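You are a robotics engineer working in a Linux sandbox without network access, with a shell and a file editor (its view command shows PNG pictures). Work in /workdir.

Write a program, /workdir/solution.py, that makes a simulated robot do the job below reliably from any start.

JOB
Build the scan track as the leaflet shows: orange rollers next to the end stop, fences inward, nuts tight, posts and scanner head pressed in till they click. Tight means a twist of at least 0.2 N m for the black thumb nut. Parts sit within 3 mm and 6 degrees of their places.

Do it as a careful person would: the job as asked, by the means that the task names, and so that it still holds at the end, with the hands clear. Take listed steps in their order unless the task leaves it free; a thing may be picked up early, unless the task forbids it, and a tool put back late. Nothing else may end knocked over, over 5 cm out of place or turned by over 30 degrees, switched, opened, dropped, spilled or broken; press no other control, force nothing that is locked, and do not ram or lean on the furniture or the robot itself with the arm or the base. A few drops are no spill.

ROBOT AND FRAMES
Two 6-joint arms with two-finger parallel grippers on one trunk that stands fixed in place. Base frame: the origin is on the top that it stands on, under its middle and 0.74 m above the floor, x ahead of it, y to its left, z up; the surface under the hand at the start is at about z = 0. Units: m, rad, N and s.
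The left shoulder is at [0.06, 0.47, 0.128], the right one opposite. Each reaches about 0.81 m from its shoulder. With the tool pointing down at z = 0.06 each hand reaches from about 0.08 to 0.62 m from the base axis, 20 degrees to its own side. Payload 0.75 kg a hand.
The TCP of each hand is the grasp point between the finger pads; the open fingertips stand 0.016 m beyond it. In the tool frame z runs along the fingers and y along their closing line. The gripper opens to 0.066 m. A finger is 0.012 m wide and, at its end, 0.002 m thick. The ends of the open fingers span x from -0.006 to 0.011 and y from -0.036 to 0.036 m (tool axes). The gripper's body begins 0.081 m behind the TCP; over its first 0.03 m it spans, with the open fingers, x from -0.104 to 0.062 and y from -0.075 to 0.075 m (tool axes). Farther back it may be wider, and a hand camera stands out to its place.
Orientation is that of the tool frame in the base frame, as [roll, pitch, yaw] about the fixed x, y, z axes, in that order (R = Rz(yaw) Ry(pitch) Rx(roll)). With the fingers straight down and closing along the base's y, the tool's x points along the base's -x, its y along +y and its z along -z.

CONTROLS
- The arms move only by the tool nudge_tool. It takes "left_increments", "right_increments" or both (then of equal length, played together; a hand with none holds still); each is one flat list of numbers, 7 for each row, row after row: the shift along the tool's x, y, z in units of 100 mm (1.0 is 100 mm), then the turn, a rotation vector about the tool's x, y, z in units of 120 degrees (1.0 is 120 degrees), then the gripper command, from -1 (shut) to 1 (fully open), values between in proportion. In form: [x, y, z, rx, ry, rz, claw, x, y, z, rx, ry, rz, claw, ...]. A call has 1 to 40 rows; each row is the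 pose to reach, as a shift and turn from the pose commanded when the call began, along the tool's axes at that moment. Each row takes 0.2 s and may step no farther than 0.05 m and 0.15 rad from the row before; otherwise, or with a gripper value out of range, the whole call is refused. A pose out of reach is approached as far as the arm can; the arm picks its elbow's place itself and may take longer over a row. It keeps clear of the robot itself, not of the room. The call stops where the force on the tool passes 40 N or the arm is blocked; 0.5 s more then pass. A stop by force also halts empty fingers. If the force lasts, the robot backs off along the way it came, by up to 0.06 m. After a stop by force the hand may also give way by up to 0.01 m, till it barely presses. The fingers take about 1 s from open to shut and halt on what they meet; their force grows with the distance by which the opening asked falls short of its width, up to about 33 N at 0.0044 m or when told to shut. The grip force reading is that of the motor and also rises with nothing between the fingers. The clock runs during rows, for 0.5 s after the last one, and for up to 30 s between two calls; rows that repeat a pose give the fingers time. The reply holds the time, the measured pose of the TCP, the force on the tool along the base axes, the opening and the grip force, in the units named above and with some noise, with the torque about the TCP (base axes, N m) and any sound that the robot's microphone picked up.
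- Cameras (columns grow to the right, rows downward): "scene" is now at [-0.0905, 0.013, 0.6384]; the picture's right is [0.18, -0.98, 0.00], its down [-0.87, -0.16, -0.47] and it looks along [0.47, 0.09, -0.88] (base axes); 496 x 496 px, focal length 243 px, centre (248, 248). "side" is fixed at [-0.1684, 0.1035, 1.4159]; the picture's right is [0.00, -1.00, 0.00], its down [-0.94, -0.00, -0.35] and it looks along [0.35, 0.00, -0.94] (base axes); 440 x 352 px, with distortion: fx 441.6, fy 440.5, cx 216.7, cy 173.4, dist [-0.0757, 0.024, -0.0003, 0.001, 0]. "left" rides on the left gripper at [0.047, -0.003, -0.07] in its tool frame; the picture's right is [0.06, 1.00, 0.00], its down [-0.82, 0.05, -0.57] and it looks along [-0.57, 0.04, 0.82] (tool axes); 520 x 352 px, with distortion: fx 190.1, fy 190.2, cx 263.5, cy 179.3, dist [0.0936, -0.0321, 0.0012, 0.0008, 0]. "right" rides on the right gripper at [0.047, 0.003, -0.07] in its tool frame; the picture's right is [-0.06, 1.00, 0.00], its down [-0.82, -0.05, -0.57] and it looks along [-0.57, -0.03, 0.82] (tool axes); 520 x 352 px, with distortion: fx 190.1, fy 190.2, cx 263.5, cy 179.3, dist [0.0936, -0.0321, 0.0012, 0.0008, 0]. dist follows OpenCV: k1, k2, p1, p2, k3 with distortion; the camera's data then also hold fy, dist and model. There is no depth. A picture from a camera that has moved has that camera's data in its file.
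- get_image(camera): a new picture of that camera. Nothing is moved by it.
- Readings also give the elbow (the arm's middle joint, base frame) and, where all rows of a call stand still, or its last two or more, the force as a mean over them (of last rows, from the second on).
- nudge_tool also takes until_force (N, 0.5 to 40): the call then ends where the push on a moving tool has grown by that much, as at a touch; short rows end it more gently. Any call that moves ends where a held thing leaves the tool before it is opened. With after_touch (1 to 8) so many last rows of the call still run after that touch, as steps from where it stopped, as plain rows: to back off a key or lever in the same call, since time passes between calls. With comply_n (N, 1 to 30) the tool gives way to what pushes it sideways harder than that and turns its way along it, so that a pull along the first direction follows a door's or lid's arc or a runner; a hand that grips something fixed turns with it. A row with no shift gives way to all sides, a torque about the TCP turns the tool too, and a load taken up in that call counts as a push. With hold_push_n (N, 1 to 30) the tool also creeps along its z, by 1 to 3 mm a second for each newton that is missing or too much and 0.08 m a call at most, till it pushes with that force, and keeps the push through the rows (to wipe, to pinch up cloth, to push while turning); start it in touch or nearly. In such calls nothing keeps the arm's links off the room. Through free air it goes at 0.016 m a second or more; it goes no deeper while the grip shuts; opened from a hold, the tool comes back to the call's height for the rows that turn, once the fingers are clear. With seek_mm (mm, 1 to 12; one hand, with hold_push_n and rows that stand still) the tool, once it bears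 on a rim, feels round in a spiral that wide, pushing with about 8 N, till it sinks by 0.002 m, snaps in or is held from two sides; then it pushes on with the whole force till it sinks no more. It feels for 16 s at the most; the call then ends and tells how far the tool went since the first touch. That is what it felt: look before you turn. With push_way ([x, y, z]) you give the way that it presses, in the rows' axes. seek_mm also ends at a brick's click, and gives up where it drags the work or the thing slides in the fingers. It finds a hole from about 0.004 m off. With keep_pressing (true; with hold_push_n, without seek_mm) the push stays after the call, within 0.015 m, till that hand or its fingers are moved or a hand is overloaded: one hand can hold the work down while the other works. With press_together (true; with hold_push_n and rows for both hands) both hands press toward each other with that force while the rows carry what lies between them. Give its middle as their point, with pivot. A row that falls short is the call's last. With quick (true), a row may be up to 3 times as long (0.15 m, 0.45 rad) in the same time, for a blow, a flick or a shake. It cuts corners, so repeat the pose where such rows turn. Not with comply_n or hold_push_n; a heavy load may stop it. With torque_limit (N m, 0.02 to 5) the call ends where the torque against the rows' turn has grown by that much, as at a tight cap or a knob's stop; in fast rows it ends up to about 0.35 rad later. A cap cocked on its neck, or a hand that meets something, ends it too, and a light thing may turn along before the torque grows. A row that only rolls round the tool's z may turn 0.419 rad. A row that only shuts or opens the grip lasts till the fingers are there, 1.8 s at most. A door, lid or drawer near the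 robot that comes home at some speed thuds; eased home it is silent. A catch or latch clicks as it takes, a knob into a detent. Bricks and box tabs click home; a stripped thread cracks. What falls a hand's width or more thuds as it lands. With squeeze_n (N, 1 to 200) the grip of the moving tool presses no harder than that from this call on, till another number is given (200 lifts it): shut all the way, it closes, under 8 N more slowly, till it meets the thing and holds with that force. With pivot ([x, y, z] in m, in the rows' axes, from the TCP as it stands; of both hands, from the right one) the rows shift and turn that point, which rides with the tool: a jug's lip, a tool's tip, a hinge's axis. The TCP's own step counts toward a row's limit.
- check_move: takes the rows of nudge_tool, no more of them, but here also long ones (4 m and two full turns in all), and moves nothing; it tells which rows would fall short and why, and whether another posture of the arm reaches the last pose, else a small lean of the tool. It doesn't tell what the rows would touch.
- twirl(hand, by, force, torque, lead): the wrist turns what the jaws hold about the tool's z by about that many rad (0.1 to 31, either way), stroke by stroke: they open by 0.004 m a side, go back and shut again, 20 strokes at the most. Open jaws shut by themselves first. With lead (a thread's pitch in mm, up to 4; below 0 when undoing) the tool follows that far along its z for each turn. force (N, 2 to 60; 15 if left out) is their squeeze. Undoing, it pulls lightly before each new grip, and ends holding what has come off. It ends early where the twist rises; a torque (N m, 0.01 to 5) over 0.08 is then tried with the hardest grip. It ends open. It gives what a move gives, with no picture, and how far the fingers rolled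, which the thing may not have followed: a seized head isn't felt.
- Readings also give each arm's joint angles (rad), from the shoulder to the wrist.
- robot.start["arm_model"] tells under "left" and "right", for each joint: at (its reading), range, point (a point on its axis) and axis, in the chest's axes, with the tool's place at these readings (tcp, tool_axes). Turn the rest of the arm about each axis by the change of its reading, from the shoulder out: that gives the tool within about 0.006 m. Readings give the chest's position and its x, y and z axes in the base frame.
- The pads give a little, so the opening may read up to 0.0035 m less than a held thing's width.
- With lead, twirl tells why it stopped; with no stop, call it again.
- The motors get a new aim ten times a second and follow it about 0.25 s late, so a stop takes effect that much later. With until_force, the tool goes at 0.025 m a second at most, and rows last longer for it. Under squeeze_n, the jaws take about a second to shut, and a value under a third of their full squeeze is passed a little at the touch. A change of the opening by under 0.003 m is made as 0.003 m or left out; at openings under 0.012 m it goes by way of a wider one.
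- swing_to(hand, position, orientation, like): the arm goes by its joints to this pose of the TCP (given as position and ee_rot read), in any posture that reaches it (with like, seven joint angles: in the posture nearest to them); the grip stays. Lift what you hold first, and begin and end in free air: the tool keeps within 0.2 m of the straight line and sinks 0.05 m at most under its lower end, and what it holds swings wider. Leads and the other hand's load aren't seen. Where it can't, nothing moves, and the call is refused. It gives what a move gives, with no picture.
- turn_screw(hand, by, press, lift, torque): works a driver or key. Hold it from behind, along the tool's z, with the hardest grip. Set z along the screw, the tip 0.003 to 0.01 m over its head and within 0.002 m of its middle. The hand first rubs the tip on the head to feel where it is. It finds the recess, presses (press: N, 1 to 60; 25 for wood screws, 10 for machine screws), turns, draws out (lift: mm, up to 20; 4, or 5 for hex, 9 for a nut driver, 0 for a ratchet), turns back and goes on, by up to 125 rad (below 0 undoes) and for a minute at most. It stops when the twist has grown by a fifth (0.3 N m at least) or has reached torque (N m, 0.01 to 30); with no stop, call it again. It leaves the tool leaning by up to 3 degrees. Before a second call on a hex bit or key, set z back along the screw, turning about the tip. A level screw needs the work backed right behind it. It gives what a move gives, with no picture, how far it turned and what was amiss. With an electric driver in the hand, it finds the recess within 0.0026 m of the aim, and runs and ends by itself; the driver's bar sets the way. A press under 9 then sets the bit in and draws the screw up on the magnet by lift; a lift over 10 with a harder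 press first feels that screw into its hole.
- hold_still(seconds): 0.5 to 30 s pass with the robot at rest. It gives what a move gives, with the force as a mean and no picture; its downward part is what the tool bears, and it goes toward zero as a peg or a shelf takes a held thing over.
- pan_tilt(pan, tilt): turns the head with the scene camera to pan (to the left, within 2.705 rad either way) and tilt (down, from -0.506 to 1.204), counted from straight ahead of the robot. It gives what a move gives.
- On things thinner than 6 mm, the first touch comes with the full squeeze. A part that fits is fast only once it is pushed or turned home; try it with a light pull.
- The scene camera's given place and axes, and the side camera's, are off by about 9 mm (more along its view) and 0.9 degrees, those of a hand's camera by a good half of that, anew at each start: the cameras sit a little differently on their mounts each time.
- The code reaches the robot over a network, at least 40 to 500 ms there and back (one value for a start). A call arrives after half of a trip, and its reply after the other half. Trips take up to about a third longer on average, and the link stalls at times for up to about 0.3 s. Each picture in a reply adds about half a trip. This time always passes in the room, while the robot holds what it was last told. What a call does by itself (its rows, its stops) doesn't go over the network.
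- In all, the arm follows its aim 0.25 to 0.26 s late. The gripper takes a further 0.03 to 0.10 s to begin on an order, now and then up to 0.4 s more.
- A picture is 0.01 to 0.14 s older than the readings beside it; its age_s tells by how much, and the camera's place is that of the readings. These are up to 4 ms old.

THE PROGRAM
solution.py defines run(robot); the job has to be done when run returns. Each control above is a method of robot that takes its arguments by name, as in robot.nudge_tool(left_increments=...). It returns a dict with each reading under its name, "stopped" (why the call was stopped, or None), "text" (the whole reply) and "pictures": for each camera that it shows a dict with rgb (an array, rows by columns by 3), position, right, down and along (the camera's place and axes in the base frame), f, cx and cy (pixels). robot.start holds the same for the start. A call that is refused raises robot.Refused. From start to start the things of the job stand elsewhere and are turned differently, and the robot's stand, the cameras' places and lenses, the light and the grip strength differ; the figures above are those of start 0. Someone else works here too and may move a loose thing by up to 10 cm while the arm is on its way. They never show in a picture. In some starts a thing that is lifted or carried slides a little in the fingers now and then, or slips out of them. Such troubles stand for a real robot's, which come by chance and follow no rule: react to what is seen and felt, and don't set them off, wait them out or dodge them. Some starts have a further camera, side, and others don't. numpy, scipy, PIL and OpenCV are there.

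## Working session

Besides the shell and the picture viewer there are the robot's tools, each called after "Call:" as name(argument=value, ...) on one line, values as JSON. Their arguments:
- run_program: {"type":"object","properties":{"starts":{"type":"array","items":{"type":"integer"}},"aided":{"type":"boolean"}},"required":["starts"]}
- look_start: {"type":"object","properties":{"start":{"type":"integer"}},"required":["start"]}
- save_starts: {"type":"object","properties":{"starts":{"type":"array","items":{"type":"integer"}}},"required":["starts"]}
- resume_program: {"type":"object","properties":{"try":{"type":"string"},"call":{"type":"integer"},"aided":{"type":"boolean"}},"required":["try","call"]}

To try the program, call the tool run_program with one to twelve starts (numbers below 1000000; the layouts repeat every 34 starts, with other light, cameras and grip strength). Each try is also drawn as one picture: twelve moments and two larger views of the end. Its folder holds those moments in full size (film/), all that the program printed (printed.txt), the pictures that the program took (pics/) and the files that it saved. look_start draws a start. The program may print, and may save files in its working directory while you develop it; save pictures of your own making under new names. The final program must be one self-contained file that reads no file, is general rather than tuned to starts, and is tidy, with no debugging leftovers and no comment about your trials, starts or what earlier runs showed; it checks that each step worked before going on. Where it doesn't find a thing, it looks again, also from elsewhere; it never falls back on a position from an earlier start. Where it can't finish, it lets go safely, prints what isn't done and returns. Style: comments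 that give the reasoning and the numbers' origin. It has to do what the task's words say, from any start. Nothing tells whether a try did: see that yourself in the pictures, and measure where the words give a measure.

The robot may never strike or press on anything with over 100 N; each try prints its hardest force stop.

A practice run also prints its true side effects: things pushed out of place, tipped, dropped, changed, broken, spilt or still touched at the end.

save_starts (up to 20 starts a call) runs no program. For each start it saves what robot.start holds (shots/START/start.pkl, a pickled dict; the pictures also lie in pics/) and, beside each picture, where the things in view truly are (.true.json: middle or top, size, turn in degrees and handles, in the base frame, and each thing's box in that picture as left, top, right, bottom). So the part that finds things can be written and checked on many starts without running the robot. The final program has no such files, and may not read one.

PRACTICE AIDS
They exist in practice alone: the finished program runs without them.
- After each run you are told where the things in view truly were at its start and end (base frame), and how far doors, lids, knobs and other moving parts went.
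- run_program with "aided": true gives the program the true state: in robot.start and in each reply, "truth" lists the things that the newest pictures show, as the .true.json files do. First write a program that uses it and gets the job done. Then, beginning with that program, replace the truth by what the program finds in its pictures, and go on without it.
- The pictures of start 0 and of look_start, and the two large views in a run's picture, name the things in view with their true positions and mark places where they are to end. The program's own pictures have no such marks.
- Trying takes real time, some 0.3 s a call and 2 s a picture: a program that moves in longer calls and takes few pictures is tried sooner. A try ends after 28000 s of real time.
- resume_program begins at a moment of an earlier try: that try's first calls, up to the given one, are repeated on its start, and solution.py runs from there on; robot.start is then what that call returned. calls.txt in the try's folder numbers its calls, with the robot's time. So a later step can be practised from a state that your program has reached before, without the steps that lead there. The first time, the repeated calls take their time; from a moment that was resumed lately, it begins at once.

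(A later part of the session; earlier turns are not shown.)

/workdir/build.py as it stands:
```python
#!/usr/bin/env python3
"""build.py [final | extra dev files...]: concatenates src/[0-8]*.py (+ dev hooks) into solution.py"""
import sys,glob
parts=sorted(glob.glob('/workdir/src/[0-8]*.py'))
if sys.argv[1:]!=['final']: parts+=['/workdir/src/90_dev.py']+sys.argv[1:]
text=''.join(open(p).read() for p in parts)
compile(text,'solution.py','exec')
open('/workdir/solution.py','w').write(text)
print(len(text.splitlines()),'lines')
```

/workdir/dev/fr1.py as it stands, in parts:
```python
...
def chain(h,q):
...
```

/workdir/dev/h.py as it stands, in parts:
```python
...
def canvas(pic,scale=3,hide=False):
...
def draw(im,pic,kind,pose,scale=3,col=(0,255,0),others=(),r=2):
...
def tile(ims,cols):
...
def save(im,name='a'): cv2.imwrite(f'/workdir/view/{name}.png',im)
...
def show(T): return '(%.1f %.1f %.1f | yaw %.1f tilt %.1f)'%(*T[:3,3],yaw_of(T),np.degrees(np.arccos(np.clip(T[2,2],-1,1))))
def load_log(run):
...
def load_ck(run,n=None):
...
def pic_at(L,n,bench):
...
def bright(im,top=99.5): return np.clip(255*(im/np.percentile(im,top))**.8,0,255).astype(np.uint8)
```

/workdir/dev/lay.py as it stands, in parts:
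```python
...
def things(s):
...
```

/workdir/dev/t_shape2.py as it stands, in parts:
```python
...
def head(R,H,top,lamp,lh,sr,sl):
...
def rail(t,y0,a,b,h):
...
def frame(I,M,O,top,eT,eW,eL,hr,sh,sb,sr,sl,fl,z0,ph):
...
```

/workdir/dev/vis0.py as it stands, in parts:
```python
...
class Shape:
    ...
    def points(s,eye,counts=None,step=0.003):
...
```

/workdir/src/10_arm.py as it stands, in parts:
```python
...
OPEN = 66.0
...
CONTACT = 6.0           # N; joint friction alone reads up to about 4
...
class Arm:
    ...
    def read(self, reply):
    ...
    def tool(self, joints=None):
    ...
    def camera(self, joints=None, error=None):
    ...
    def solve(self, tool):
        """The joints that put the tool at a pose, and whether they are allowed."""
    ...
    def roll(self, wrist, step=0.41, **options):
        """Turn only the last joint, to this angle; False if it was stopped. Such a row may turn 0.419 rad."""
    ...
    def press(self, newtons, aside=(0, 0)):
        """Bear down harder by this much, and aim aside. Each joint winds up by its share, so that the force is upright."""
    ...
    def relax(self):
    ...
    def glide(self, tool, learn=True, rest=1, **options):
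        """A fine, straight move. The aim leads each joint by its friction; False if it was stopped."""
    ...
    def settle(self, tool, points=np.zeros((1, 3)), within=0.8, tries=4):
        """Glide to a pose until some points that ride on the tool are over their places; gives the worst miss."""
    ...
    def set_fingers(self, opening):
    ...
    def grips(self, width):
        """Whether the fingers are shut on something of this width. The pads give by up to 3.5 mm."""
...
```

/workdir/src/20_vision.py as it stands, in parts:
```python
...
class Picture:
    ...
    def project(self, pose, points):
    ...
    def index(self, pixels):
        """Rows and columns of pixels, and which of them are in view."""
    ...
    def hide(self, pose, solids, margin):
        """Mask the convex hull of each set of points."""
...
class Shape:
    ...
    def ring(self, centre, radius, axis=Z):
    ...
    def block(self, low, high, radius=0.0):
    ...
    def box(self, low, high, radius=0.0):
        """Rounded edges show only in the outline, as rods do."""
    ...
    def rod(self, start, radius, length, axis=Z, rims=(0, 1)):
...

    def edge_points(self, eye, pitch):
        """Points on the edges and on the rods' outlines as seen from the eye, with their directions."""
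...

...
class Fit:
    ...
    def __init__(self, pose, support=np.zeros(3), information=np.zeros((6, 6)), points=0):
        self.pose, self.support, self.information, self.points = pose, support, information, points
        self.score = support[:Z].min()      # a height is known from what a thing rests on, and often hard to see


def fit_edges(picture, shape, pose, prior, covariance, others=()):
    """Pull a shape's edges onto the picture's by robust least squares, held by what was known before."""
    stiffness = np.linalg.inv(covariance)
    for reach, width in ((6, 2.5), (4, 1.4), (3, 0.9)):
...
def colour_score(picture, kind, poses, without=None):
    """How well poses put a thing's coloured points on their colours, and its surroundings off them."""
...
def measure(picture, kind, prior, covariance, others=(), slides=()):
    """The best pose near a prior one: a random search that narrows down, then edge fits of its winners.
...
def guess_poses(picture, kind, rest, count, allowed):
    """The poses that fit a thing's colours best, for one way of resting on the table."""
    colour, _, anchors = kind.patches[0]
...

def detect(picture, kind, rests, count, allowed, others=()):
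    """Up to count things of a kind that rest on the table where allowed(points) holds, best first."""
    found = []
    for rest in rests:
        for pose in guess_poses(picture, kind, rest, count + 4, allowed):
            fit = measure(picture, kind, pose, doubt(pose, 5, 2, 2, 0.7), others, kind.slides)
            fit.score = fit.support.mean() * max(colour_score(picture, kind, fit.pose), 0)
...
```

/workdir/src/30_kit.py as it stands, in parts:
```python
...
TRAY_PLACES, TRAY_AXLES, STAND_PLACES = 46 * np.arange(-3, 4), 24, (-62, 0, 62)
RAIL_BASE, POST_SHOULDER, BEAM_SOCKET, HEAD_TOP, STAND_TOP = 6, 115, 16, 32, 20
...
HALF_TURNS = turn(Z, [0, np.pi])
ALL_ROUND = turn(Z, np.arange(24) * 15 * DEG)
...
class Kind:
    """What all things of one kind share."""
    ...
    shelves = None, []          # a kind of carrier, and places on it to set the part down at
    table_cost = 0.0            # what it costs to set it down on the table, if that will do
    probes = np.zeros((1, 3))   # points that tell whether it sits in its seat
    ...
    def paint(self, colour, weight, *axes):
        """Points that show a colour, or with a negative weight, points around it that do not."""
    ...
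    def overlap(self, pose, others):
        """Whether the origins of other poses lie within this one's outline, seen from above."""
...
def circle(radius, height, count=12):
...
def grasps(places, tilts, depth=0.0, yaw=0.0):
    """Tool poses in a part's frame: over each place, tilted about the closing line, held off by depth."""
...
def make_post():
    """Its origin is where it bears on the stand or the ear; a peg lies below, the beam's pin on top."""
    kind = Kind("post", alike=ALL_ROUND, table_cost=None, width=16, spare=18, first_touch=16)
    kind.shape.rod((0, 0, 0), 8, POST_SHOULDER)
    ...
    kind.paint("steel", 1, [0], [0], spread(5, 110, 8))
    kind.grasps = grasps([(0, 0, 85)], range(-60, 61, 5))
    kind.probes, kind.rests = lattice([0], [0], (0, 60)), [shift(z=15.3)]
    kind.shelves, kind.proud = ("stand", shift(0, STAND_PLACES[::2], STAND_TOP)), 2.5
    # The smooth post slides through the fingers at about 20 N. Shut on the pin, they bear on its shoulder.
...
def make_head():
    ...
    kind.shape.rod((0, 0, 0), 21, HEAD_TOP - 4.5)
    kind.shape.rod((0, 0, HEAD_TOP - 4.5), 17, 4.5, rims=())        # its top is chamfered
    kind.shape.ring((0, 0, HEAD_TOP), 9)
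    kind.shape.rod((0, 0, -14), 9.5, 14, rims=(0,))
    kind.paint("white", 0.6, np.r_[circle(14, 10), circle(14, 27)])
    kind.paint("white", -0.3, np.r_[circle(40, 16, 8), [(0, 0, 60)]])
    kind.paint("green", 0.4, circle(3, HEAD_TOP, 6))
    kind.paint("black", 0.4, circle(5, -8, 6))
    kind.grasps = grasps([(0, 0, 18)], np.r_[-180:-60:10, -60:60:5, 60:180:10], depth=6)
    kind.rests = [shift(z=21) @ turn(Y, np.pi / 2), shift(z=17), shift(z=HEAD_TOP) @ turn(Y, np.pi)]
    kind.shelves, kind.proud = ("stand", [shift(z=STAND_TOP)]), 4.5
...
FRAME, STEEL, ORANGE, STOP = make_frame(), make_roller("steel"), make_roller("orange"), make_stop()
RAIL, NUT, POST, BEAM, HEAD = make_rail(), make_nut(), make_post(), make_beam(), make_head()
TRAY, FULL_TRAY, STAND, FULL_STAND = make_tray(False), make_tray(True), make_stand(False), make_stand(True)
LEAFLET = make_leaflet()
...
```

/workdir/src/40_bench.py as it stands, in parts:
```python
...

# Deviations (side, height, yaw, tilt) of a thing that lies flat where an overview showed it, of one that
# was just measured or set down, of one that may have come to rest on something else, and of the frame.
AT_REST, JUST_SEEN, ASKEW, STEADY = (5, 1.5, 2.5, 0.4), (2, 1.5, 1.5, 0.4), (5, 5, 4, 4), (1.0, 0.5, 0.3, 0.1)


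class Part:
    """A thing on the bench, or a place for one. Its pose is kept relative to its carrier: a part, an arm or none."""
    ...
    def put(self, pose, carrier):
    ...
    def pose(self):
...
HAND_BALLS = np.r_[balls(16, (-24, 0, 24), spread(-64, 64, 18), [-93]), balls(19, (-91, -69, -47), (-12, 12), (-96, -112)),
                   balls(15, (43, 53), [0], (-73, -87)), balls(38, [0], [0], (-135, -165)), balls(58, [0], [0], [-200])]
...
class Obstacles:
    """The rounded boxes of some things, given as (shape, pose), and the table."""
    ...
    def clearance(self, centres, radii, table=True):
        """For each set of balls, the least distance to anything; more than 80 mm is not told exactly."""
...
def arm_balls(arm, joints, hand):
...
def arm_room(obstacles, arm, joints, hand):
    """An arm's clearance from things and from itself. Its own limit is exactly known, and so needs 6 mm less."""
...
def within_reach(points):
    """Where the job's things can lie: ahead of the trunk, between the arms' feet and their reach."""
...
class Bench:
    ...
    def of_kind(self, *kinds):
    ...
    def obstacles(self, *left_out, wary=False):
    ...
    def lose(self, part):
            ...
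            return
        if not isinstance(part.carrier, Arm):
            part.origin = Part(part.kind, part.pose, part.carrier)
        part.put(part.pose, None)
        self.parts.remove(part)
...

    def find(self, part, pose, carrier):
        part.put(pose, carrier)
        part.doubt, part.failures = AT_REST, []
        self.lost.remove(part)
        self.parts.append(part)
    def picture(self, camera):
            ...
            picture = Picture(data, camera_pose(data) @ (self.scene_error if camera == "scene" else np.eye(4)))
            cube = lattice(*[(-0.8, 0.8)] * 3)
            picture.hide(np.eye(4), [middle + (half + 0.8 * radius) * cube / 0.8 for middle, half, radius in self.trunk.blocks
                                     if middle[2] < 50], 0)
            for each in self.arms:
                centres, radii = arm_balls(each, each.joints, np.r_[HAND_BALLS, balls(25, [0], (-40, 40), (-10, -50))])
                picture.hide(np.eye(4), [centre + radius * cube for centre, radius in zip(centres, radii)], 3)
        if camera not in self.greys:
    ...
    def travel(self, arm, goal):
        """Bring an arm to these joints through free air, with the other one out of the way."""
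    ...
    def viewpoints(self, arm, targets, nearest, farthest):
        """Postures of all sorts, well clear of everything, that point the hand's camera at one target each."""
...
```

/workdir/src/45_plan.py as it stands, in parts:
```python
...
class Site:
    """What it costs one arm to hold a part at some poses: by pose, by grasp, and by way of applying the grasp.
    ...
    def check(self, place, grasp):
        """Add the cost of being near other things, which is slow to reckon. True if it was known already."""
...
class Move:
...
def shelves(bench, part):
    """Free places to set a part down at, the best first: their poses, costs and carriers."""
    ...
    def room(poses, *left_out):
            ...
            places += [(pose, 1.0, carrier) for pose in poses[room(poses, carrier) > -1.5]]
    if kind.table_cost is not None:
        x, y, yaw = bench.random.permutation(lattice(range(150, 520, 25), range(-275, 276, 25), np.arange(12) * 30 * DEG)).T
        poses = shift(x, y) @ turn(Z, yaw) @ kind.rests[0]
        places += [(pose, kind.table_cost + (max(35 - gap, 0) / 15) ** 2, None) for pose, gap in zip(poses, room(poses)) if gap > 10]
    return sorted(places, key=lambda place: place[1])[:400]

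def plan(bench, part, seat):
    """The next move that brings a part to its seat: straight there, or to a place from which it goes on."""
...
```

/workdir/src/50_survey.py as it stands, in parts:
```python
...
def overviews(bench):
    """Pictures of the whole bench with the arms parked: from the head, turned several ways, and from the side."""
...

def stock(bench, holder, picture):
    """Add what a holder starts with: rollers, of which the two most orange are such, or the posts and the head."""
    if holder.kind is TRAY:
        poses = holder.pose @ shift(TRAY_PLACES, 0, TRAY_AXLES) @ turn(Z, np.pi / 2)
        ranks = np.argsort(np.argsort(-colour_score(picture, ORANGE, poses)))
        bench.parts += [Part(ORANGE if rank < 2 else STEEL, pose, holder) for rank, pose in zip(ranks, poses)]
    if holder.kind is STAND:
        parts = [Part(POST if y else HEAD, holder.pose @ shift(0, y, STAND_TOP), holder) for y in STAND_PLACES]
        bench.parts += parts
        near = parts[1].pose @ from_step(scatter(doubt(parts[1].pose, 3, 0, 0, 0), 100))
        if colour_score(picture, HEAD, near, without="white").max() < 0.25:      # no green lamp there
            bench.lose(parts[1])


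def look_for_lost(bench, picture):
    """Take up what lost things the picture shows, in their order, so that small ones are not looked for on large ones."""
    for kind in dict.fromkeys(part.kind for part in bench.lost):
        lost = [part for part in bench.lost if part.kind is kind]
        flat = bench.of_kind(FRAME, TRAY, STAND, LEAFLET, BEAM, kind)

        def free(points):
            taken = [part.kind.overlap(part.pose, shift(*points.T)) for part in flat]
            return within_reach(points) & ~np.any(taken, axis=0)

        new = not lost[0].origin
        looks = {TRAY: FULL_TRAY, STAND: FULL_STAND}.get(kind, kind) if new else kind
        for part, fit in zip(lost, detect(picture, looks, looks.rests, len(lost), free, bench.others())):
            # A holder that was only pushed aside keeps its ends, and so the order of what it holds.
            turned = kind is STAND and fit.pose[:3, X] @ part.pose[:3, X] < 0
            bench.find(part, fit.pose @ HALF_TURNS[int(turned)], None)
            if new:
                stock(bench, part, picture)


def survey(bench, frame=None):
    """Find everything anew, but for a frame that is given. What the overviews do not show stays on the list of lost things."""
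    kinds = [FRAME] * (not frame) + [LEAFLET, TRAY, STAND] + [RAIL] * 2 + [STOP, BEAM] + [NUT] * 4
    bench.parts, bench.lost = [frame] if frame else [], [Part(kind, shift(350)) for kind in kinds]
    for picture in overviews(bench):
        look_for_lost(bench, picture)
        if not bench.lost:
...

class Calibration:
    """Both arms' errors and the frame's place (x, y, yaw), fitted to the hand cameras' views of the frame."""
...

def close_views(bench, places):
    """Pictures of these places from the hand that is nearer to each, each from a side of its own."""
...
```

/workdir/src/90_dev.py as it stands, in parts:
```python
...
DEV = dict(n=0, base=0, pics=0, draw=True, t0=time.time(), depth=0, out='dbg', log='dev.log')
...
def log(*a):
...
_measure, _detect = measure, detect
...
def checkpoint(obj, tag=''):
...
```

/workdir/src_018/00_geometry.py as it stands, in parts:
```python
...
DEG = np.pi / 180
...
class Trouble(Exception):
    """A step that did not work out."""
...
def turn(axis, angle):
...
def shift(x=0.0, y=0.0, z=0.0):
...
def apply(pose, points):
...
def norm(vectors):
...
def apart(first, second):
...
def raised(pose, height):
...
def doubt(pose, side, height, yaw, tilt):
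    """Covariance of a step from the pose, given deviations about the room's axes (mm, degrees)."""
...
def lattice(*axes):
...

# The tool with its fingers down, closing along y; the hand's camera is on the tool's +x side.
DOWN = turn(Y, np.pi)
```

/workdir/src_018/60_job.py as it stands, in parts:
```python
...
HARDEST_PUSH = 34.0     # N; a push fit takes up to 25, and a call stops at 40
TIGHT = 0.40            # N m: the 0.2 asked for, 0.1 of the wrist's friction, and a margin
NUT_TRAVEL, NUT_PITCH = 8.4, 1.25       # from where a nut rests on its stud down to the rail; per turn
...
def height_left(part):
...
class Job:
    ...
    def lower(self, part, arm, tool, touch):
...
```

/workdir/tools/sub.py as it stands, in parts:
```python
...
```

```bash
cd /workdir && PYTHONPATH=tools python3 - <<'E'
from sub import sub
sub('60','''CONTACT = 6.0           # N; joint friction alone reads up to about 4
''','')
sub('60','''TIGHT = 0.40            # N m: the 0.2 asked for, 0.1 of the wrist's friction, and a margin''',
'''TIGHT = 0.36            # N m: the 0.2 asked for, 0.08 that a free nut reads, and as much again to spare''')
sub('60','''    def see(self, picture, part, near, wide, slides):
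        """Measure a part near its known pose, searching wider if need be; False if the picture does not show it."""
        kind, others = part.kind, self.bench.others(part)
        fit = measure(picture, kind, part.pose, near, others)
        if fit.support.min() < 0.4:
            # A wide search always finds some edges, so what it finds has to be clearly better.
            other = measure(picture, kind, part.pose, wide, others, slides)
''','''    def see(self, picture, part, near, wide, sinkings=(0,), slides=()):
        """Measure a part near its known pose, searching wider and lower if need be; False if it does not show."""
        kind, others = part.kind, self.bench.others(part)
        fit = measure(picture, kind, part.pose, near, others)
        if fit.support.min() < 0.4:
            # A wide search always finds some edges, so what it finds has to be clearly better.
            other = max((measure(picture, kind, raised(part.pose, -depth), wide, others, slides) for depth in sinkings),
                        key=lambda each: each.support.mean())
''')
sub('60','''doubt(part.pose, *ASKEW), part.kind.slides)''','''doubt(part.pose, *ASKEW), slides=part.kind.slides)''')
sub('60','''        sinkings = np.outer(np.arange(-30, 0, 3), part.pose[Z, :3])
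        return self.see(picture, part, *[axes @ np.diag(each ** 2) @ axes.T for each in deviations], sinkings)
''','''        return self.see(picture, part, *[axes @ np.diag(each ** 2) @ axes.T for each in deviations], sinkings=(0, 12, 24))
''')
sub('60','''            self.trying = part, move
''','''            self.trying = part, move.arm, [planned] + ([move.goal.pose @ move.drop] if move.goal else [])
''')
sub('60','''                miss = arm.settle(part.pose @ move.pick @ shift(z=-back), within=1.5, tries=2)
                log('  pick', back, miss, arm.force)
''','''                miss = arm.settle(part.pose @ move.pick @ shift(z=-back), within=1.5, tries=2)
                if norm(miss) > 3.5:
                    miss = arm.settle(part.pose @ move.pick @ shift(z=-back), within=2.5, tries=3)
                log('  pick', back, miss, arm.force)
                if arm.stopped or norm(miss) > 7:
                    raise Trouble(f"the fingers do not get around the {part.kind.name}")
''')
sub('10','''        """Glide to a pose until some points that ride on the tool are over their places; gives the worst miss."""
        for _ in range(tries):
            if not self.glide(tool):
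                raise Trouble(f"the {self.hand} hand met something: {self.stopped}")
            miss = max(apply(self.tool(), points) - apply(tool, points), key=lambda each: norm(each[:2]))
            if norm(miss[:2]) < within and abs(miss[2]) < 2 * within:
''','''        """Glide to a pose until some points on the tool are over their places, or it is stopped; gives the worst miss."""
        for _ in range(tries):
            self.glide(tool)
            miss = max(apply(self.tool(), points) - apply(tool, points), key=lambda each: norm(each[:2]))
            if self.stopped or (norm(miss[:2]) < within and abs(miss[Z]) < 2 * within):
''')
sub('60','''        arm.settle(raised(tool, touch + 9), probes, tries=1)
        miss = arm.settle(raised(tool, touch + 4), probes, within=1.0, tries=3)
        log('  over', miss, arm.force)
        for height in np.arange(touch, -12, -4.0):
            free = arm.glide(raised(tool, height), learn=False)
            if not arm.grips(part.kind.width):
                raise Trouble(f"the {part.kind.name} has left the fingers")
            miss = ((arm.pose - tool) @ part.local)[:3, 3]
            log('  down %.1f' % height, miss, arm.force)
            if not free or arm.force[Z] > CONTACT + 3 * (miss[Z] > 3) or miss[Z] - height > 8:
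                break
        return miss
''','''        for height in [touch + 9] + list(np.arange(touch + 4, -12, -4.0)):
            if height > touch:
                arm.settle(raised(tool, height), probes, within=1.0, tries=1 if height > touch + 4 else 3)
            else:
                arm.glide(raised(tool, height), learn=False)
            if not arm.grips(part.kind.width):
                raise Trouble(f"the {part.kind.name} has left the fingers")
            miss = ((arm.pose - tool) @ part.local)[:3, 3]
            log('  down %.1f' % height, miss, arm.force)
            if arm.stopped or arm.force[Z] > CONTACT + 3 * (miss[Z] > 3) or (height <= touch and miss[Z] - height > 8):
                break
        return miss
''')
sub('60','''        kind, clicks, unseen = part.kind, arm.clicks, 0
''','''        kind, unseen = part.kind, 0
''')
sub('60','''            part.fast = bool(kind.pressed) and arm.clicks > clicks
            if part.fast or (not goal.carrier and miss[Z] < 6):
''','''            if self.clicked(part) or (not goal.carrier and miss[Z] < 6):
''')
sub('60','''            part.seat = goal if kind is NUT or part.fast else None      # the pull or the click has shown it
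''','''            part.seat = goal if kind is NUT or self.clicked(part) else None     # the pull or the click has shown it
''')
sub('60','''        room = self.bench.obstacles().clearance(*arm_balls(arm, joints, HAND_BALLS))
        blocked = wrists[room < min(10, np.interp(arm.joints[5], wrists, room) - 2)]
''','''        room = arm_room(self.bench.obstacles(), arm, joints, HAND_BALLS)
        blocked = wrists[room < min(10, np.interp(arm.joints[5], wrists, room) - 2)]
''')
sub('60','''            miss = arm.settle(arm.tool(np.r_[joints[:5], first]), within=1.2, tries=3)
            if norm(miss) > 5:
                raise Trouble("the hand does not come to rest around a nut")
''','''            tool = arm.tool(np.r_[joints[:5], first])
            miss = arm.settle(tool, within=1.2, tries=3)
            if norm(miss) > 3.5 and not arm.stopped:
                miss = arm.settle(tool, within=2.5, tries=3)
            if norm(miss) > 5 or arm.stopped:
                raise Trouble("the hand does not come to rest around a nut")
''')
sub('60','''            # Before it has come most of the way, a nut that will not turn is not on the rail.
            part.fast = not free and self.tighten(arm, last) and height_left(part) < 0.4 * NUT_TRAVEL
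            if part.fast:
                return
            if not free:
                arm.relax()     # after a stop the arm hangs on the nut, and would sag when it lets go
''','''            if not free:
                arm.relax()     # after a stop the arm hangs on the nut
                # Before it has come most of the way, a nut that will not turn is not on the rail.
                if self.tighten(arm, last) and height_left(part) < 0.4 * NUT_TRAVEL:
                    return
''')
sub('60','''        """On the rail, a nut takes 1.15 N m more for each rad, so a step adds 0.06; a weak grip slips a little early."""
        twists = [0] * 8
        while len(twists) < 28 and arm.aim[5] < last + 0.1 and arm.roll(arm.aim[5] + 0.05):
            twists.append(arm.twist)
            log('  tighten %.3f %.2f' % (arm.joints[5], arm.twist), '%.1f' % arm.gap)
            if np.mean(twists[-2:]) > TIGHT or np.mean(twists[-8:]) > TIGHT - 0.07:
                return True
        return False
''','''        """On the rail, a nut takes 1.15 N m more for each rad, so a step adds 0.06. False if the fingers slip first."""
        twists, start = [0] * 5, arm.pose
        while len(twists) < 25 and arm.aim[5] < last + 0.1 and arm.roll(arm.aim[5] + 0.05):
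            twists.append(arm.twist)
            log('  tighten %.3f %.2f' % (arm.joints[5], arm.twist), '%.1f' % arm.gap, '%.1f' % apart(arm.pose, start))
            # The reading's noise is 0.025, so it takes two readings, or more of them a little lower.
            if np.mean(twists[-2:]) > TIGHT or np.mean(twists[-5:]) > TIGHT - 0.04:
                return True
            if not arm.grips(NUT.width) or apart(arm.pose, start) > 4:
                break
        return False
''')
sub('60','''        clicks, start = arm.clicks, arm.pose
        if part.kind.pressed.width:
            arm.set_fingers(0)
        arm.glide(raised(start, -3), learn=False)
        for _ in range(20):
            slid = arm.pose[:3, 3] - start[:3, 3]
            log('  press', slid, arm.force, '%.1f' % arm.gap)
            slipped = norm(slid[:2]) > 5 or slid[Z] < -8 - part.kind.proud
            if arm.clicks > clicks or arm.force[Z] > HARDEST_PUSH or slipped or not arm.press(4):
                break
        part.fast = arm.clicks > clicks
        if not part.fast:
            raise Trouble(f"the {part.kind.name} did not click")
''','''        start = arm.pose
        if part.kind.pressed.width:
            arm.set_fingers(0)
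        arm.glide(raised(start, -3), learn=False)
        for _ in range(20):
            slid = arm.pose[:3, 3] - start[:3, 3]
            log('  press', slid, arm.force, '%.1f' % arm.gap)
            slipped = norm(slid[:2]) > 6 or slid[Z] < -8 - part.kind.proud
            if self.clicked(part) or arm.force[Z] > HARDEST_PUSH or slipped or not arm.press(4, -0.6 * slid[:2]):
                break

    def clicked(self, part):
        return bool(part.kind.pressed) and any(arm.clicks for arm in self.bench.arms)
''')
sub('60','''        self.withdraw(move.arm)

''','''        self.withdraw(move.arm)
        if part.kind.pressed and not self.clicked(part):
            raise Trouble(f"the {part.kind.name} did not click")

''')
sub('60','''                part, move = self.trying
                part.failures.append((move.arm, move.grasp))
''','''                part, arm, tools = self.trying
                part.failures += [(arm, tool) for tool in tools]
''')
sub('60','''        if (part.kind is NUT or part.kind.pressed) and not part.fast:
''','''        if part.kind is NUT or (part.kind.pressed and not self.clicked(part)):
''')
sub('60','''            checkpoint(self, self.seats[0].kind.name)
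''','''            checkpoint(self, self.seats[0].kind.name)
            for arm in self.bench.arms:
                arm.clicks = 0
''')
sub('60','''        self.trying = None      # the part and the move under way''','''        self.trying = None      # the part, the arm and the tool poses of the move under way''')
sub('40','''        self.fast = False           # whether it has clicked or come tight there
''','')
sub('10','''        self.clicks = 0                     # how many were heard while this arm moved''','''        self.clicks = 0                     # how many were heard in this step while this arm moved''')
E
grep -n "\.fast" src/*.py; python3 build.py; cat > dev/t_head3.py <<'E'
from h import *
ims=[]
for run,ns,ck in (('018_start7',(886,888,890,893,895,897,900),882),('018_start32',(942,944,946,949,951,956),938),('018_start27',(1010,1012,1014,1017),990),('018_start33',(897,),890)):
    L=load_log(run); j=load_ck(run,ck); b=j.bench; h=b.of_kind(HEAD)[0]; b.lose(h); st=b.of_kind(STAND)[0]
    for n in ns:
        if L[n][0]!='get_image': print(run,n,L[n][0]); continue
        p=pic_at(L,n,b); t=time.time()
        flat=b.of_kind(FRAME,TRAY,STAND,LEAFLET,BEAM)
        free=lambda pts: within_reach(pts)&~np.any([q.kind.overlap(q.pose,shift(*pts.T)) for q in flat],axis=0)
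        F=detect(p,HEAD,HEAD.rests,3,free,b.others())
        print(run,n,*['%s ax %s %.2f(%.2f)'%((f.pose[:3,3]-st.pose[:3,3]).round(0),f.pose[:3,2].round(2),f.score,f.support.mean()) for f in F],'%.0fs'%(time.time()-t))
E
python3 dev/t_head3.py
```

```text
src/60_job.py:366:            self.fasten(part)
2074 lines
018_start7 886 [61. -3. 21.] ax [ 1.   -0.01  0.  ] 0.36(0.41) 4s
018_start7 888 [62. -2. 21.] ax [ 1.   -0.08 -0.  ] 0.32(0.38) 4s
018_start7 890 [62. -3. 21.] ax [1.   0.03 0.  ] 0.23(0.37) 3s
018_start7 893 [-317.  866.   21.] ax [ 0.99 -0.15  0.  ] 0.23(0.35) [65. -4. 20.] ax [ 0.97 -0.25 -0.  ] 0.20(0.34) [-407.  906.   32.] ax [ 0.  0. -1.] 0.17(0.29) 3s
018_start7 895 [-493.  863.   21.] ax [ 0.92  0.38 -0.  ] 0.20(0.28) [62. -2. 20.] ax [ 0.99 -0.17 -0.  ] 0.18(0.36) [-298.  884.   21.] ax [-0.1  -0.99  0.  ] 0.16(0.24) 3s
018_start7 897 [-520.  -66.   21.] ax [-0.07  1.   -0.  ] 0.20(0.24) [71. -4. 16.] ax [-0.  0.  1.] 0.20(0.36) [-319.  872.   17.] ax [-0.  0.  1.] 0.18(0.32) 3s
018_start7 900 [73. -9. 21.] ax [ 0.98 -0.22  0.  ] 0.30(0.37) [268. 114.  21.] ax [-0.36 -0.93  0.  ] 0.26(0.32) [-507.  854.   21.] ax [ 0.27  0.96 -0.  ] 0.22(0.29) 3s
018_start32 942 [70.  6. 21.] ax [ 1.  -0.1  0. ] 0.34(0.41) 3s
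018_start32 944 [71.  6. 21.] ax [ 1.   -0.05  0.  ] 0.38(0.47) 3s
018_start32 946 [71.  5. 20.] ax [ 1.   -0.02 -0.  ] 0.35(0.45) 3s
018_start32 949 [79.  4. 15.] ax [-0.  0.  1.] 0.17(0.26) [ 40. 300.  21.] ax [-0.16 -0.99  0.  ] 0.16(0.18) 3s
018_start32 951 [114. 290.  20.] ax [ 0.63 -0.78 -0.  ] 0.17(0.23) 3s
018_start32 956 [86. -3. 20.] ax [ 1.  -0.1  0. ] 0.34(0.41) [-488.  296.   21.] ax [0.99 0.11 0.  ] 0.22(0.28) [ 14. 914.  20.] ax [-0.23  0.97  0.  ] 0.19(0.23) 3s
018_start27 1010 3s
018_start27 1012 3s
018_start27 1014 3s
018_start27 1017 3s
018_start33 897 [44. -0. 15.] ax [-0.01 -0.    1.  ] 0.46(0.53) 4s
```

```bash
cd /workdir && cat > dev/t_head4.py <<'E'
from h import *
ims=[]
for run,ns,ck,rest in (('018_start27',(1010,1012,1017),990,2),('018_start7',(886,884),882,0),('018_start32',(942,940),938,0),('018_start33',(897,895),890,1)):
    L=load_log(run); j=load_ck(run,ck); b=j.bench; h=b.of_kind(HEAD)[0]; b.lose(h); st=b.of_kind(STAND)[0]
    for n in ns:
        p=pic_at(L,n,b)
        near=lambda pts: (norm(pts[:,:2]-st.pose[:2,3])<110)&~STAND.overlap(st.pose,shift(*pts.T))
        G=list(guess_poses(p,HEAD,HEAD.rests[rest],2,near)) if n not in(884,940,895) else [last]
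        F=[measure(p,HEAD,g,doubt(g,5,2,2,.7),b.others()) for g in G]
        print(run,n,*['%s sup %s col %.2f'%((f.pose[:3,3]-st.pose[:3,3]).round(0),f.support,colour_score(p,HEAD,f.pose)) for f in F])
        if F:
            last=F[0].pose; im=bright(canvas(p,3)); draw(im,p,HEAD,last,3,r=2,others=b.others()); u,v=(3*p.project(last,np.array([[0,0,10.]]))[0]).astype(int)
            ims.append(np.pad(im,((200,200),(200,200),(0,0)))[v+50:v+350,u+50:u+350])
save(tile(ims,5))
E
python3 dev/t_head4.py
```

```text
018_start27 1010 [-73.  14.  33.] sup [0.6  0.66 0.48] col 0.33 [103.  43.  32.] sup [0.07 0.04 0.23] col 0.36
018_start27 1012 [-73.  14.  32.] sup [0.58 0.5  0.43] col 0.24 [  -7. -115.   32.] sup [0.05 0.07 0.24] col 0.36
018_start27 1017 [-68.  11.  30.] sup [0.54 0.47 0.34] col 0.33 [-52.  78.  33.] sup [0.21 0.15 0.23] col 0.28
018_start7 886 [61. -3. 22.] sup [0.3  0.49 0.3 ] col 0.86 [95. -3. 21.] sup [0.27 0.39 0.22] col 0.63
018_start7 884 [61. -3. 21.] sup [0.42 0.44 0.32] col 0.43
018_start32 942 [71.  5. 21.] sup [0.35 0.54 0.36] col 0.85 [102.   7.  21.] sup [0.27 0.25 0.23] col 0.58
018_start32 940 [71.  4. 21.] sup [0.49 0.49 0.4 ] col 0.45
018_start33 897 [44. -0. 15.] sup [0.51 0.63 0.44] col 0.87 [30. 25. 17.] sup [0.19 0.08 0.2 ] col 0.49
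018_start33 895 [44.  1. 14.] sup [0.53 0.54 0.55] col 0.66
```

View /workdir/view/a.png

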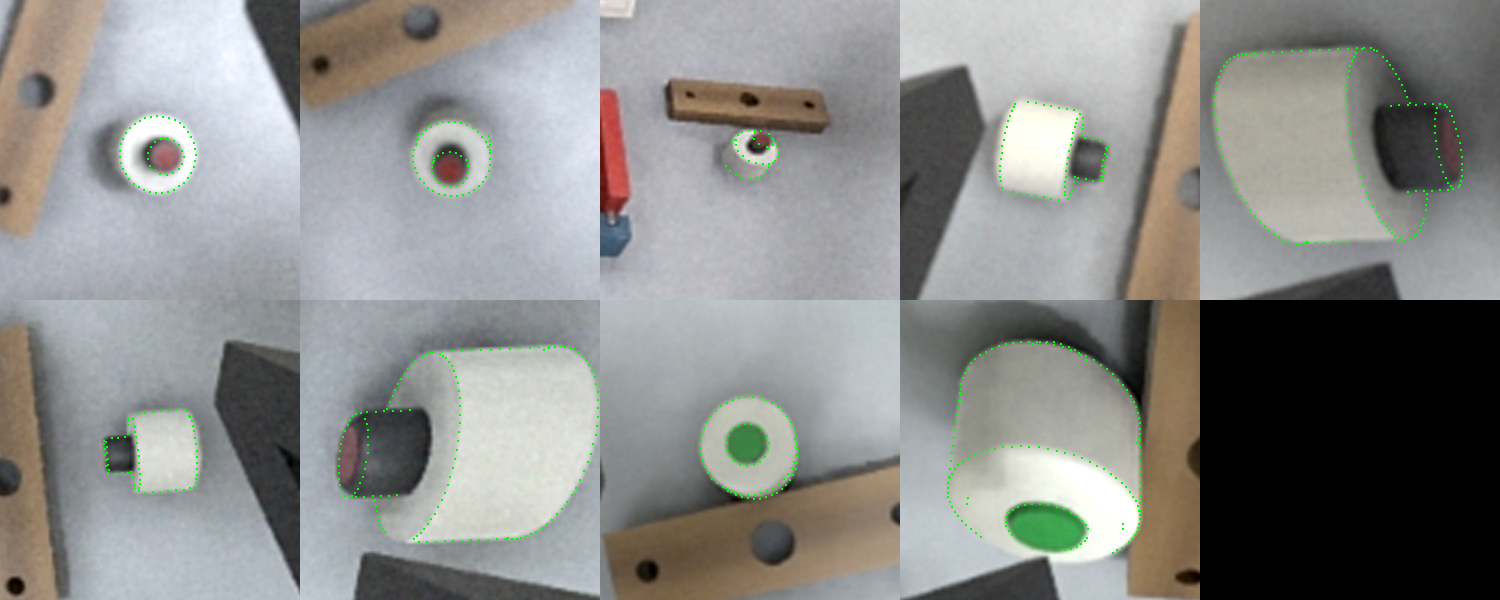

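```bash
cd /workdir && PYTHONPATH=tools python3 - <<'E'
from sub import sub
sub('30','''    kind.shape.rod((0, 0, HEAD_TOP - 4.5), 17, 4.5, rims=())        # its top is chamfered
    kind.shape.ring((0, 0, HEAD_TOP), 9)
    kind.shape.rod((0, 0, -14), 9.5, 14, rims=(0,))
''','''    kind.shape.block((-17, -17, 0), (17, 17, HEAD_TOP), 10)         # its top is rounded
    kind.shape.ring((0, 0, HEAD_TOP), 9)
    kind.shape.rod((0, 0, -14.5), 9.5, 14.5)
''')
sub('30','''    kind.paint("black", 0.4, circle(5, -8, 6))
''','''    kind.paint("black", 0.3, circle(5, -8, 6))
    kind.paint("red", 0.3, circle(3, -15, 6))
''')
sub('30','shift(z=17), shift(z=HEAD_TOP)','shift(z=15), shift(z=HEAD_TOP)')
sub('30','''    kind = Kind("post", alike=ALL_ROUND, table_cost=None, width=16, spare=18, first_touch=16)''','''    kind = Kind("post", alike=ALL_ROUND, table_cost=10.0, width=16, spare=18, first_touch=16, slides=lattice([0], [0], range(-40, 41, 5)))''')
sub('30','''    kind.grasps = grasps([(0, 0, 85)], range(-60, 61, 5))
    kind.probes, kind.rests = lattice([0], [0], (0, 60)), [shift(z=15.3)]
''','''    # One that lies on the table is taken with the very tips.
    kind.grasps = np.r_[grasps([(0, 0, 85)], range(-60, 61, 5)), grasps([(0, 0, 75)], (-90, -60, -50, -40, 40, 50, 60, 90), depth=13)]
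    kind.probes, kind.rests = lattice([0], [0], (0, 60)), [shift(z=8) @ turn(Y, np.pi / 2), shift(z=15.3)]
''')
sub('30','''    table_cost = 0.0            # what it costs to set it down on the table, if that will do''','''    table_cost = 0.0            # what it costs to set it down on the table''')
sub('45','''    if kind.table_cost is not None:
        x, y, yaw = bench.random.permutation(lattice(range(150, 520, 25), range(-275, 276, 25), np.arange(12) * 30 * DEG)).T
        poses = shift(x, y) @ turn(Z, yaw) @ kind.rests[0]
        places += [(pose, kind.table_cost + (max(35 - gap, 0) / 15) ** 2, None) for pose, gap in zip(poses, room(poses)) if gap > 10]
''','''    x, y, yaw = bench.random.permutation(lattice(range(150, 520, 25), range(-275, 276, 25), np.arange(12) * 30 * DEG)).T
    poses = shift(x, y) @ turn(Z, yaw) @ kind.rests[0]
    places += [(pose, kind.table_cost + (max(35 - gap, 0) / 15) ** 2, None) for pose, gap in zip(poses, room(poses)) if gap > 10]
''')
sub('20','''def detect(picture, kind, rests, count, allowed, others=()):
    """Up to count things of a kind that rest on the table where allowed(points) holds, best first."""
''','''def detect(picture, kind, rests, count, allowed, others, deviations=(5, 2, 2, 0.7)):
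    """Up to count things of a kind that rest in one of these ways where allowed(points) holds, best first."""
''')
sub('20','doubt(pose, 5, 2, 2, 0.7), others','doubt(pose, *deviations), others')
sub('20','for one way of resting on the table.','for one way of resting.')
sub('90','''def detect(picture, kind, rests, count, allowed, others=()):
    DEV['depth'] += 1
    fits = _detect(picture, kind, rests, count, allowed, others)''','''def detect(picture, kind, rests, count, *more):
    DEV['depth'] += 1
    fits = _detect(picture, kind, rests, count, *more)''')
sub('40','''# Deviations (side, height, yaw, tilt) of a thing that lies flat where an overview showed it, of one that
# was just measured or set down, of one that may have come to rest on something else, and of the frame.
AT_REST, JUST_SEEN, ASKEW, STEADY = (5, 1.5, 2.5, 0.4), (2, 1.5, 1.5, 0.4), (5, 5, 4, 4), (1.0, 0.5, 0.3, 0.1)
''','''# Deviations (side, height, yaw, tilt) of a thing that lies flat where an overview showed it, of one that was just
# measured or set down, of one that may be caught on an edge, of one that fell on other things, and of the frame.
AT_REST, JUST_SEEN, ASKEW, FALLEN, STEADY = (5, 1.5, 2.5, 0.4), (2, 1.5, 1.5, 0.4), (5, 5, 4, 4), (6, 12, 4, 8), (1, 0.5, 0.3, 0.1)
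''')
sub('40','''        if not isinstance(part.carrier, Arm):
            part.origin = Part(part.kind, part.pose, part.carrier)
''','''        if not isinstance(part.carrier, Arm):
            part.origin = Part(part.kind, part.pose, part.carrier)
''')
sub('40','''    def find(self, part, pose, carrier):
        part.put(pose, carrier)
        part.doubt, part.failures = AT_REST, []
''','''    def find(self, part, pose, carrier=None, deviations=AT_REST):
        part.put(pose, carrier)
        part.doubt, part.failures = deviations, []
''')
sub('40','''            cube = lattice(*[(-0.8, 0.8)] * 3)
            picture.hide(np.eye(4), [middle + (half + 0.8 * radius) * cube / 0.8 for middle, half, radius in self.trunk.blocks
                                     if middle[2] < 50], 0)
''','''            picture.hide(np.eye(4), [box for box in self.trunk.boxes() if box[:, Z].mean() < 50], 0)
''')
sub('40','''[centre + radius * cube for centre''','''[centre + 0.8 * radius * CUBE for centre''')
sub('20','''    def edge_points(self, eye, pitch):''','''    def boxes(self):
        """The corners of boxes that about fill the blocks."""
        return [middle + (half + 0.8 * radius) * CUBE for middle, half, radius in self.blocks]

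    def edge_points(self, eye, pitch):''')
sub('00','''# The tool with its fingers down''','''CUBE = lattice(*[(-1, 1)] * 3)
# The tool with its fingers down''')

s=open('src/50_survey.py').read()
a=s.index('def stock(');b=s.index('class Calibration')
s=s[:a]+'''def stock(bench, holder, picture):
    """Add what a holder starts with: rollers, of which the two most orange are such, or the posts and the head."""
    if holder.kind is TRAY:
        poses = holder.pose @ shift(TRAY_PLACES, 0, TRAY_AXLES) @ turn(Z, np.pi / 2)
        ranks = np.argsort(np.argsort(-colour_score(picture, ORANGE, poses)))
        bench.parts += [Part(ORANGE if rank < 2 else STEEL, pose, holder) for rank, pose in zip(ranks, poses)]
    if holder.kind is STAND:
        bench.parts += [Part(POST if y else HEAD, holder.pose @ shift(0, y, STAND_TOP), holder) for y in STAND_PLACES]
        bench.lose(bench.of_kind(HEAD)[0])      # it may lie beside the stand, which only a close look tells


def covered(parts, points):
    return np.any([part.kind.overlap(part.pose, shift(*points.T)) for part in parts] + [np.zeros(len(points))], axis=0)


def on_table(bench, picture, part, count):
    """Fits of things like a lost part on the bare table."""
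    kind = part.kind if part.origin else {TRAY: FULL_TRAY, STAND: FULL_STAND}.get(part.kind, part.kind)
    flat = bench.of_kind(FRAME, TRAY, STAND, LEAFLET, BEAM, part.kind)
    return detect(picture, kind, kind.rests, count, lambda points: within_reach(points) & ~covered(flat, points), bench.others())


def survey(bench, frame=None):
    """Find everything anew, but for a frame that is given. What the overviews do not show stays on the list of lost things."""
    kinds = [FRAME] * (not frame) + [LEAFLET, TRAY, STAND] + [RAIL] * 2 + [STOP, BEAM] + [NUT] * 4
    bench.parts, bench.lost = [frame] if frame else [], [Part(kind, shift(350)) for kind in kinds]
    for picture in overviews(bench):
        for kind in dict.fromkeys(kinds):       # large things first, so that small ones are not looked for on them
            lost = [part for part in bench.lost if part.kind is kind]
            for part, fit in zip(lost, on_table(bench, picture, lost[0], len(lost)) if lost else ()):
                bench.find(part, fit.pose)
                stock(bench, part, picture)
        if not any(part.kind in kinds for part in bench.lost):
            break
    bench.lost = [part for part in bench.lost if part.kind is not LEAFLET]      # it is only something to keep clear of
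    if not bench.of_kind(FRAME):
        raise Trouble("the track frame was not found")


'''+s[b:]
a=s.index('def close_views(')
s=s[:a]+'''def close_view(bench, place, unlike=None):
    """A picture of a place from the nearer hand: a steep one, which hides least, or one from 30 degrees off another."""
    for arm in sorted(bench.arms, key=lambda arm: norm(arm.foot[:3, 3] - place)):
        joints = bench.viewpoints(arm, np.tile(place, (800, 1)), 230, 330)
        if len(joints):
            ways = arm.camera(joints)[:, :3, Z]
            costs = ways[:, Z] + bench.random.uniform(0, 0.2, len(ways))
            if unlike:
                costs += 4 * np.maximum(ways @ (place - unlike.pose[:3, 3]) / norm(place - unlike.pose[:3, 3]) - np.cos(30 * DEG), 0)
            arm.opening = OPEN
            bench.travel(arm, joints[costs.argmin()])
            return bench.picture(arm.hand)
    return None


def sightings(bench, picture, part):
    """Where a picture suggests that a lost part is: fits, each with its carrier and its deviations."""
    kind, place = part.kind, part.origin
    if place:       # it may only have been hard to see, or have dropped back to where it was taken from
        fit = measure(picture, kind, place.pose, doubt(place.pose, *ASKEW), bench.others(), kind.slides)
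        if fit.clear(kind):
            yield fit, place.carrier, ASKEW
    for fit in on_table(bench, picture, part, 2):
        yield fit, None, AT_REST
    if place:       # it may have fallen on the frame, the tray or the stand, where its like must not pass for it
        picture = copy.copy(picture)
        picture.hidden = picture.hidden.copy()
        for other in bench.of_kind(kind):
            picture.hide(other.pose, kind.shape.boxes(), 1)
        below, rests = bench.of_kind(FRAME, TRAY, STAND, BEAM), [raised(kind.rests[0], level) for level in (20, 50)]
        for fit in detect(picture, kind, rests, 2, lambda points: covered(below, points), bench.others(), FALLEN):
            yield fit, None, FALLEN


def search_for(bench, part):
    """Look all over the bench for a lost part, first where it was last known to be. A find has to show from two sides."""
    kind, hint, refuted = part.kind, part.pose[:3, 3] * [1, 1, 0], []
    everywhere = sorted(lattice((150, 450), (-450, -150, 150, 450), [0]), key=lambda place: norm(place - hint))
    pictures = itertools.chain((close_view(bench, hint) for _ in range(3)), overviews(bench),
                               (close_view(bench, place) for place in everywhere))
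    for picture in filter(None, pictures):
        for first, carrier, deviations in sightings(bench, picture, part):
            if sum(apart(first.pose, pose) < 15 for pose in refuted) > 1:
                continue
            # What the first picture told holds, but for the error of its camera's place.
            before = np.linalg.inv(first.information + np.linalg.inv(doubt(first.pose, *deviations))) + doubt(first.pose, *AT_REST)
            second = close_view(bench, apply(first.pose, kind.patches[0][2]).mean(0), picture)
            fit = second and measure(second, kind, first.pose, before, bench.others(), kind.slides)
            if fit and fit.clear(kind) and not any(apart(fit.pose, other.pose) < 15 for other in bench.of_kind(kind)):
                # A holder that was only pushed aside keeps its ends, and so the order of what it holds.
                turned = kind is STAND and fit.pose[:3, X] @ part.pose[:3, X] < 0
                bench.find(part, fit.pose @ HALF_TURNS[int(turned)], carrier, JUST_SEEN if deviations is AT_REST else ASKEW)
                return None if part.origin else stock(bench, part, second)
            refuted.append(first.pose)
    raise Trouble(f"the {kind.name} was not found")


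def search(bench):
    while bench.lost:
        search_for(bench, bench.lost[0])
'''
open('src/50_survey.py','w').write(s)
sub('20','''        self.score = support[:Z].min()      # a height is known from what a thing rests on, and often hard to see
''','''        self.score = support[:Z].min()      # a height is known from what a thing rests on, and often hard to see

    def clear(self, kind):
        """Whether it bears out a thing that was not known to be there."""
        return self.support[:Z].min() > kind.least_fit and self.support.mean() > 0.35
''')
E
python3 build.py; K=sca python3 dev/t_plan.py 0 7; cat > dev/t_lie.py <<'E'
from h import *
def tilt(T): return np.degrees(np.arccos(-T[2,2]))
for run,n in (('018_start7',882),('018_start32',938)):
  for kind,rest,at in ((HEAD,0,(65,0,0)),(HEAD,0,(-70,0,90)),(HEAD,2,(-73,14,0)),(POST,0,(-100,0,0)),(POST,0,(-100,100,120))):
    j=load_ck(run,n); b=j.bench; st=b.of_kind(STAND)[0]; p=b.of_kind(kind)[0]; F=b.of_kind(FRAME)[0]
    seat=j.seats[0] if kind is HEAD else p.seat
    seat.local=seat.local@shift(z=2.5*(kind is HEAD))
    if kind is POST: b.parts.remove(b.of_kind(BEAM)[0])
    p.put(shift(*st.pose[:2,3])@shift(*at[:2])@turn(Z,at[2]*DEG)@kind.rests[rest],None); txt=''; t=time.time()
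    for _ in range(3):
        m=plan(b,p,seat)
        if not m: txt+='FAIL'; break
        txt+='%s cost %.0f tilts %.0f,%.0f rel %.0f -> %s ax %s q %s| '%(m.arm.hand,m.cost,tilt(p.pose@m.pick),tilt(m.goal.pose@m.drop),tilt(m.grasp),m.goal.pose[:3,3].round(),m.goal.pose[:3,2].round(1),m.arm.solve(p.pose@m.pick)[0][2:5].round(1))
        p.put(m.goal.pose,m.goal.carrier)
        if m.goal is seat: break
    print(run,kind.name,rest,txt,'%.0fs'%(time.time()-t))
E
python3 dev/t_lie.py
```

```text
2104 lines
0 sca R15(45,45)!L0/0 2s
7 sca R2!L1/15 0s
018_start7 scanner head 0 right cost 16 tilts 10,80 rel 80 -> [336.  24. 165.] ax [0. 0. 1.] q [1.1 0.1 1.4]|  1s
018_start7 scanner head 0 right cost 11 tilts 40,50 rel 50 -> [336.  24. 165.] ax [0. 0. 1.] q [ 1.7 -0.5  1.4]|  1s
018_start7 scanner head 2 right cost 33 tilts 40,50 rel 140 -> [175. 175.  21.] ax [0.5 0.9 0. ] q [1.5 0.2 1.7]| left cost 10 tilts 40,50 rel 50 -> [336.  24. 165.] ax [0. 0. 1.] q [ 2.5 -1.1  0.8]|  3s
018_start7 post 0 FAIL 1s
018_start7 post 0 FAIL 2s
018_start32 scanner head 0 right cost 16 tilts 10,80 rel 80 -> [353. -48. 166.] ax [ 0. -0.  1.] q [1.1 0.1 1.4]|  1s
018_start32 scanner head 0 right cost 12 tilts 30,60 rel 60 -> [353. -48. 166.] ax [ 0. -0.  1.] q [ 1.9 -0.4  1.2]|  1s
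018_start32 scanner head 2 right cost 34 tilts 40,50 rel 140 -> [175. 125.  21.] ax [0.5 0.9 0. ] q [1.5 0.2 1.7]| left cost 10 tilts 40,50 rel 50 -> [353. -48. 166.] ax [ 0. -0.  1.] q [ 2.4 -1.1  0.8]|  4s
018_start32 post 0 FAIL 1s
018_start32 post 0 FAIL 2s
```

```bash
cd /workdir && cat > dev/t_lie2.py <<'E'
from h import *
j=load_ck('018_start7',882); b=j.bench; st=b.of_kind(STAND)[0]; p=b.of_kind(POST)[0]; b.parts.remove(b.of_kind(BEAM)[0]); seat=p.seat
p.put(shift(*st.pose[:2,3])@shift(-100,100)@turn(Z,120*DEG)@POST.rests[0],None)
print(show(p.pose))
body=Obstacles([(POST.shape,np.eye(4))]).clearance(apply(POST.grasps,HAND_BALLS[:,:3]),HAND_BALLS[:,3],table=False); print(body[25:])
for arm in b.arms:
    for name,s in (('start',Site(b,arm,p,p.pose,23,askew=True)),('end',Site(b,arm,p,seat.pose,34,seat=True))):
        for g in range(25,33):
            while np.isfinite(s.least[0,g]) and not s.check(0,g): pass
        print(arm.hand,name,s.least[0,25:])
pl=shelves(b,p); poses,costs,car=zip(*pl); print(len(pl),min(costs),max(costs))
for arm in b.arms:
    s=Site(b,arm,p,poses,34); print(arm.hand,np.isfinite(s.least[:,25:]).sum(0))
    for g in (26,27,28,29,30,31):
        n=0
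        for k in np.argsort(s.least[:,g])[:10]:
            while np.isfinite(s.least[k,g]) and not s.check(k,g): pass
            n+=np.isfinite(s.least[k,g])
        print(g,n,end='; ')
E
python3 dev/t_lie2.py
```

```text
(365.7 -233.3 8.0 | yaw 120.0 tilt 90.0)
[63.   61.2  54.64 48.14 29.36 34.42 41.25 63.7 ]
left start [inf inf inf inf inf inf inf inf]
left end [ inf 8.98 6.22 3.97 3.97 6.21 8.96  inf]
right start [inf inf inf inf inf inf inf inf]
right end [ inf 8.95 6.21 3.97 3.97 6.21 8.95  inf]
400 1.0 10.0
left [241 225 214 190 184 209 221 237]
26 6; 27 6; 28 0; 29 0; 30 0; 31 0; right [349 341 325 298 297 324 339 347]
26 7; 27 3; 28 2; 29 2; 30 0; 31 0; 
```

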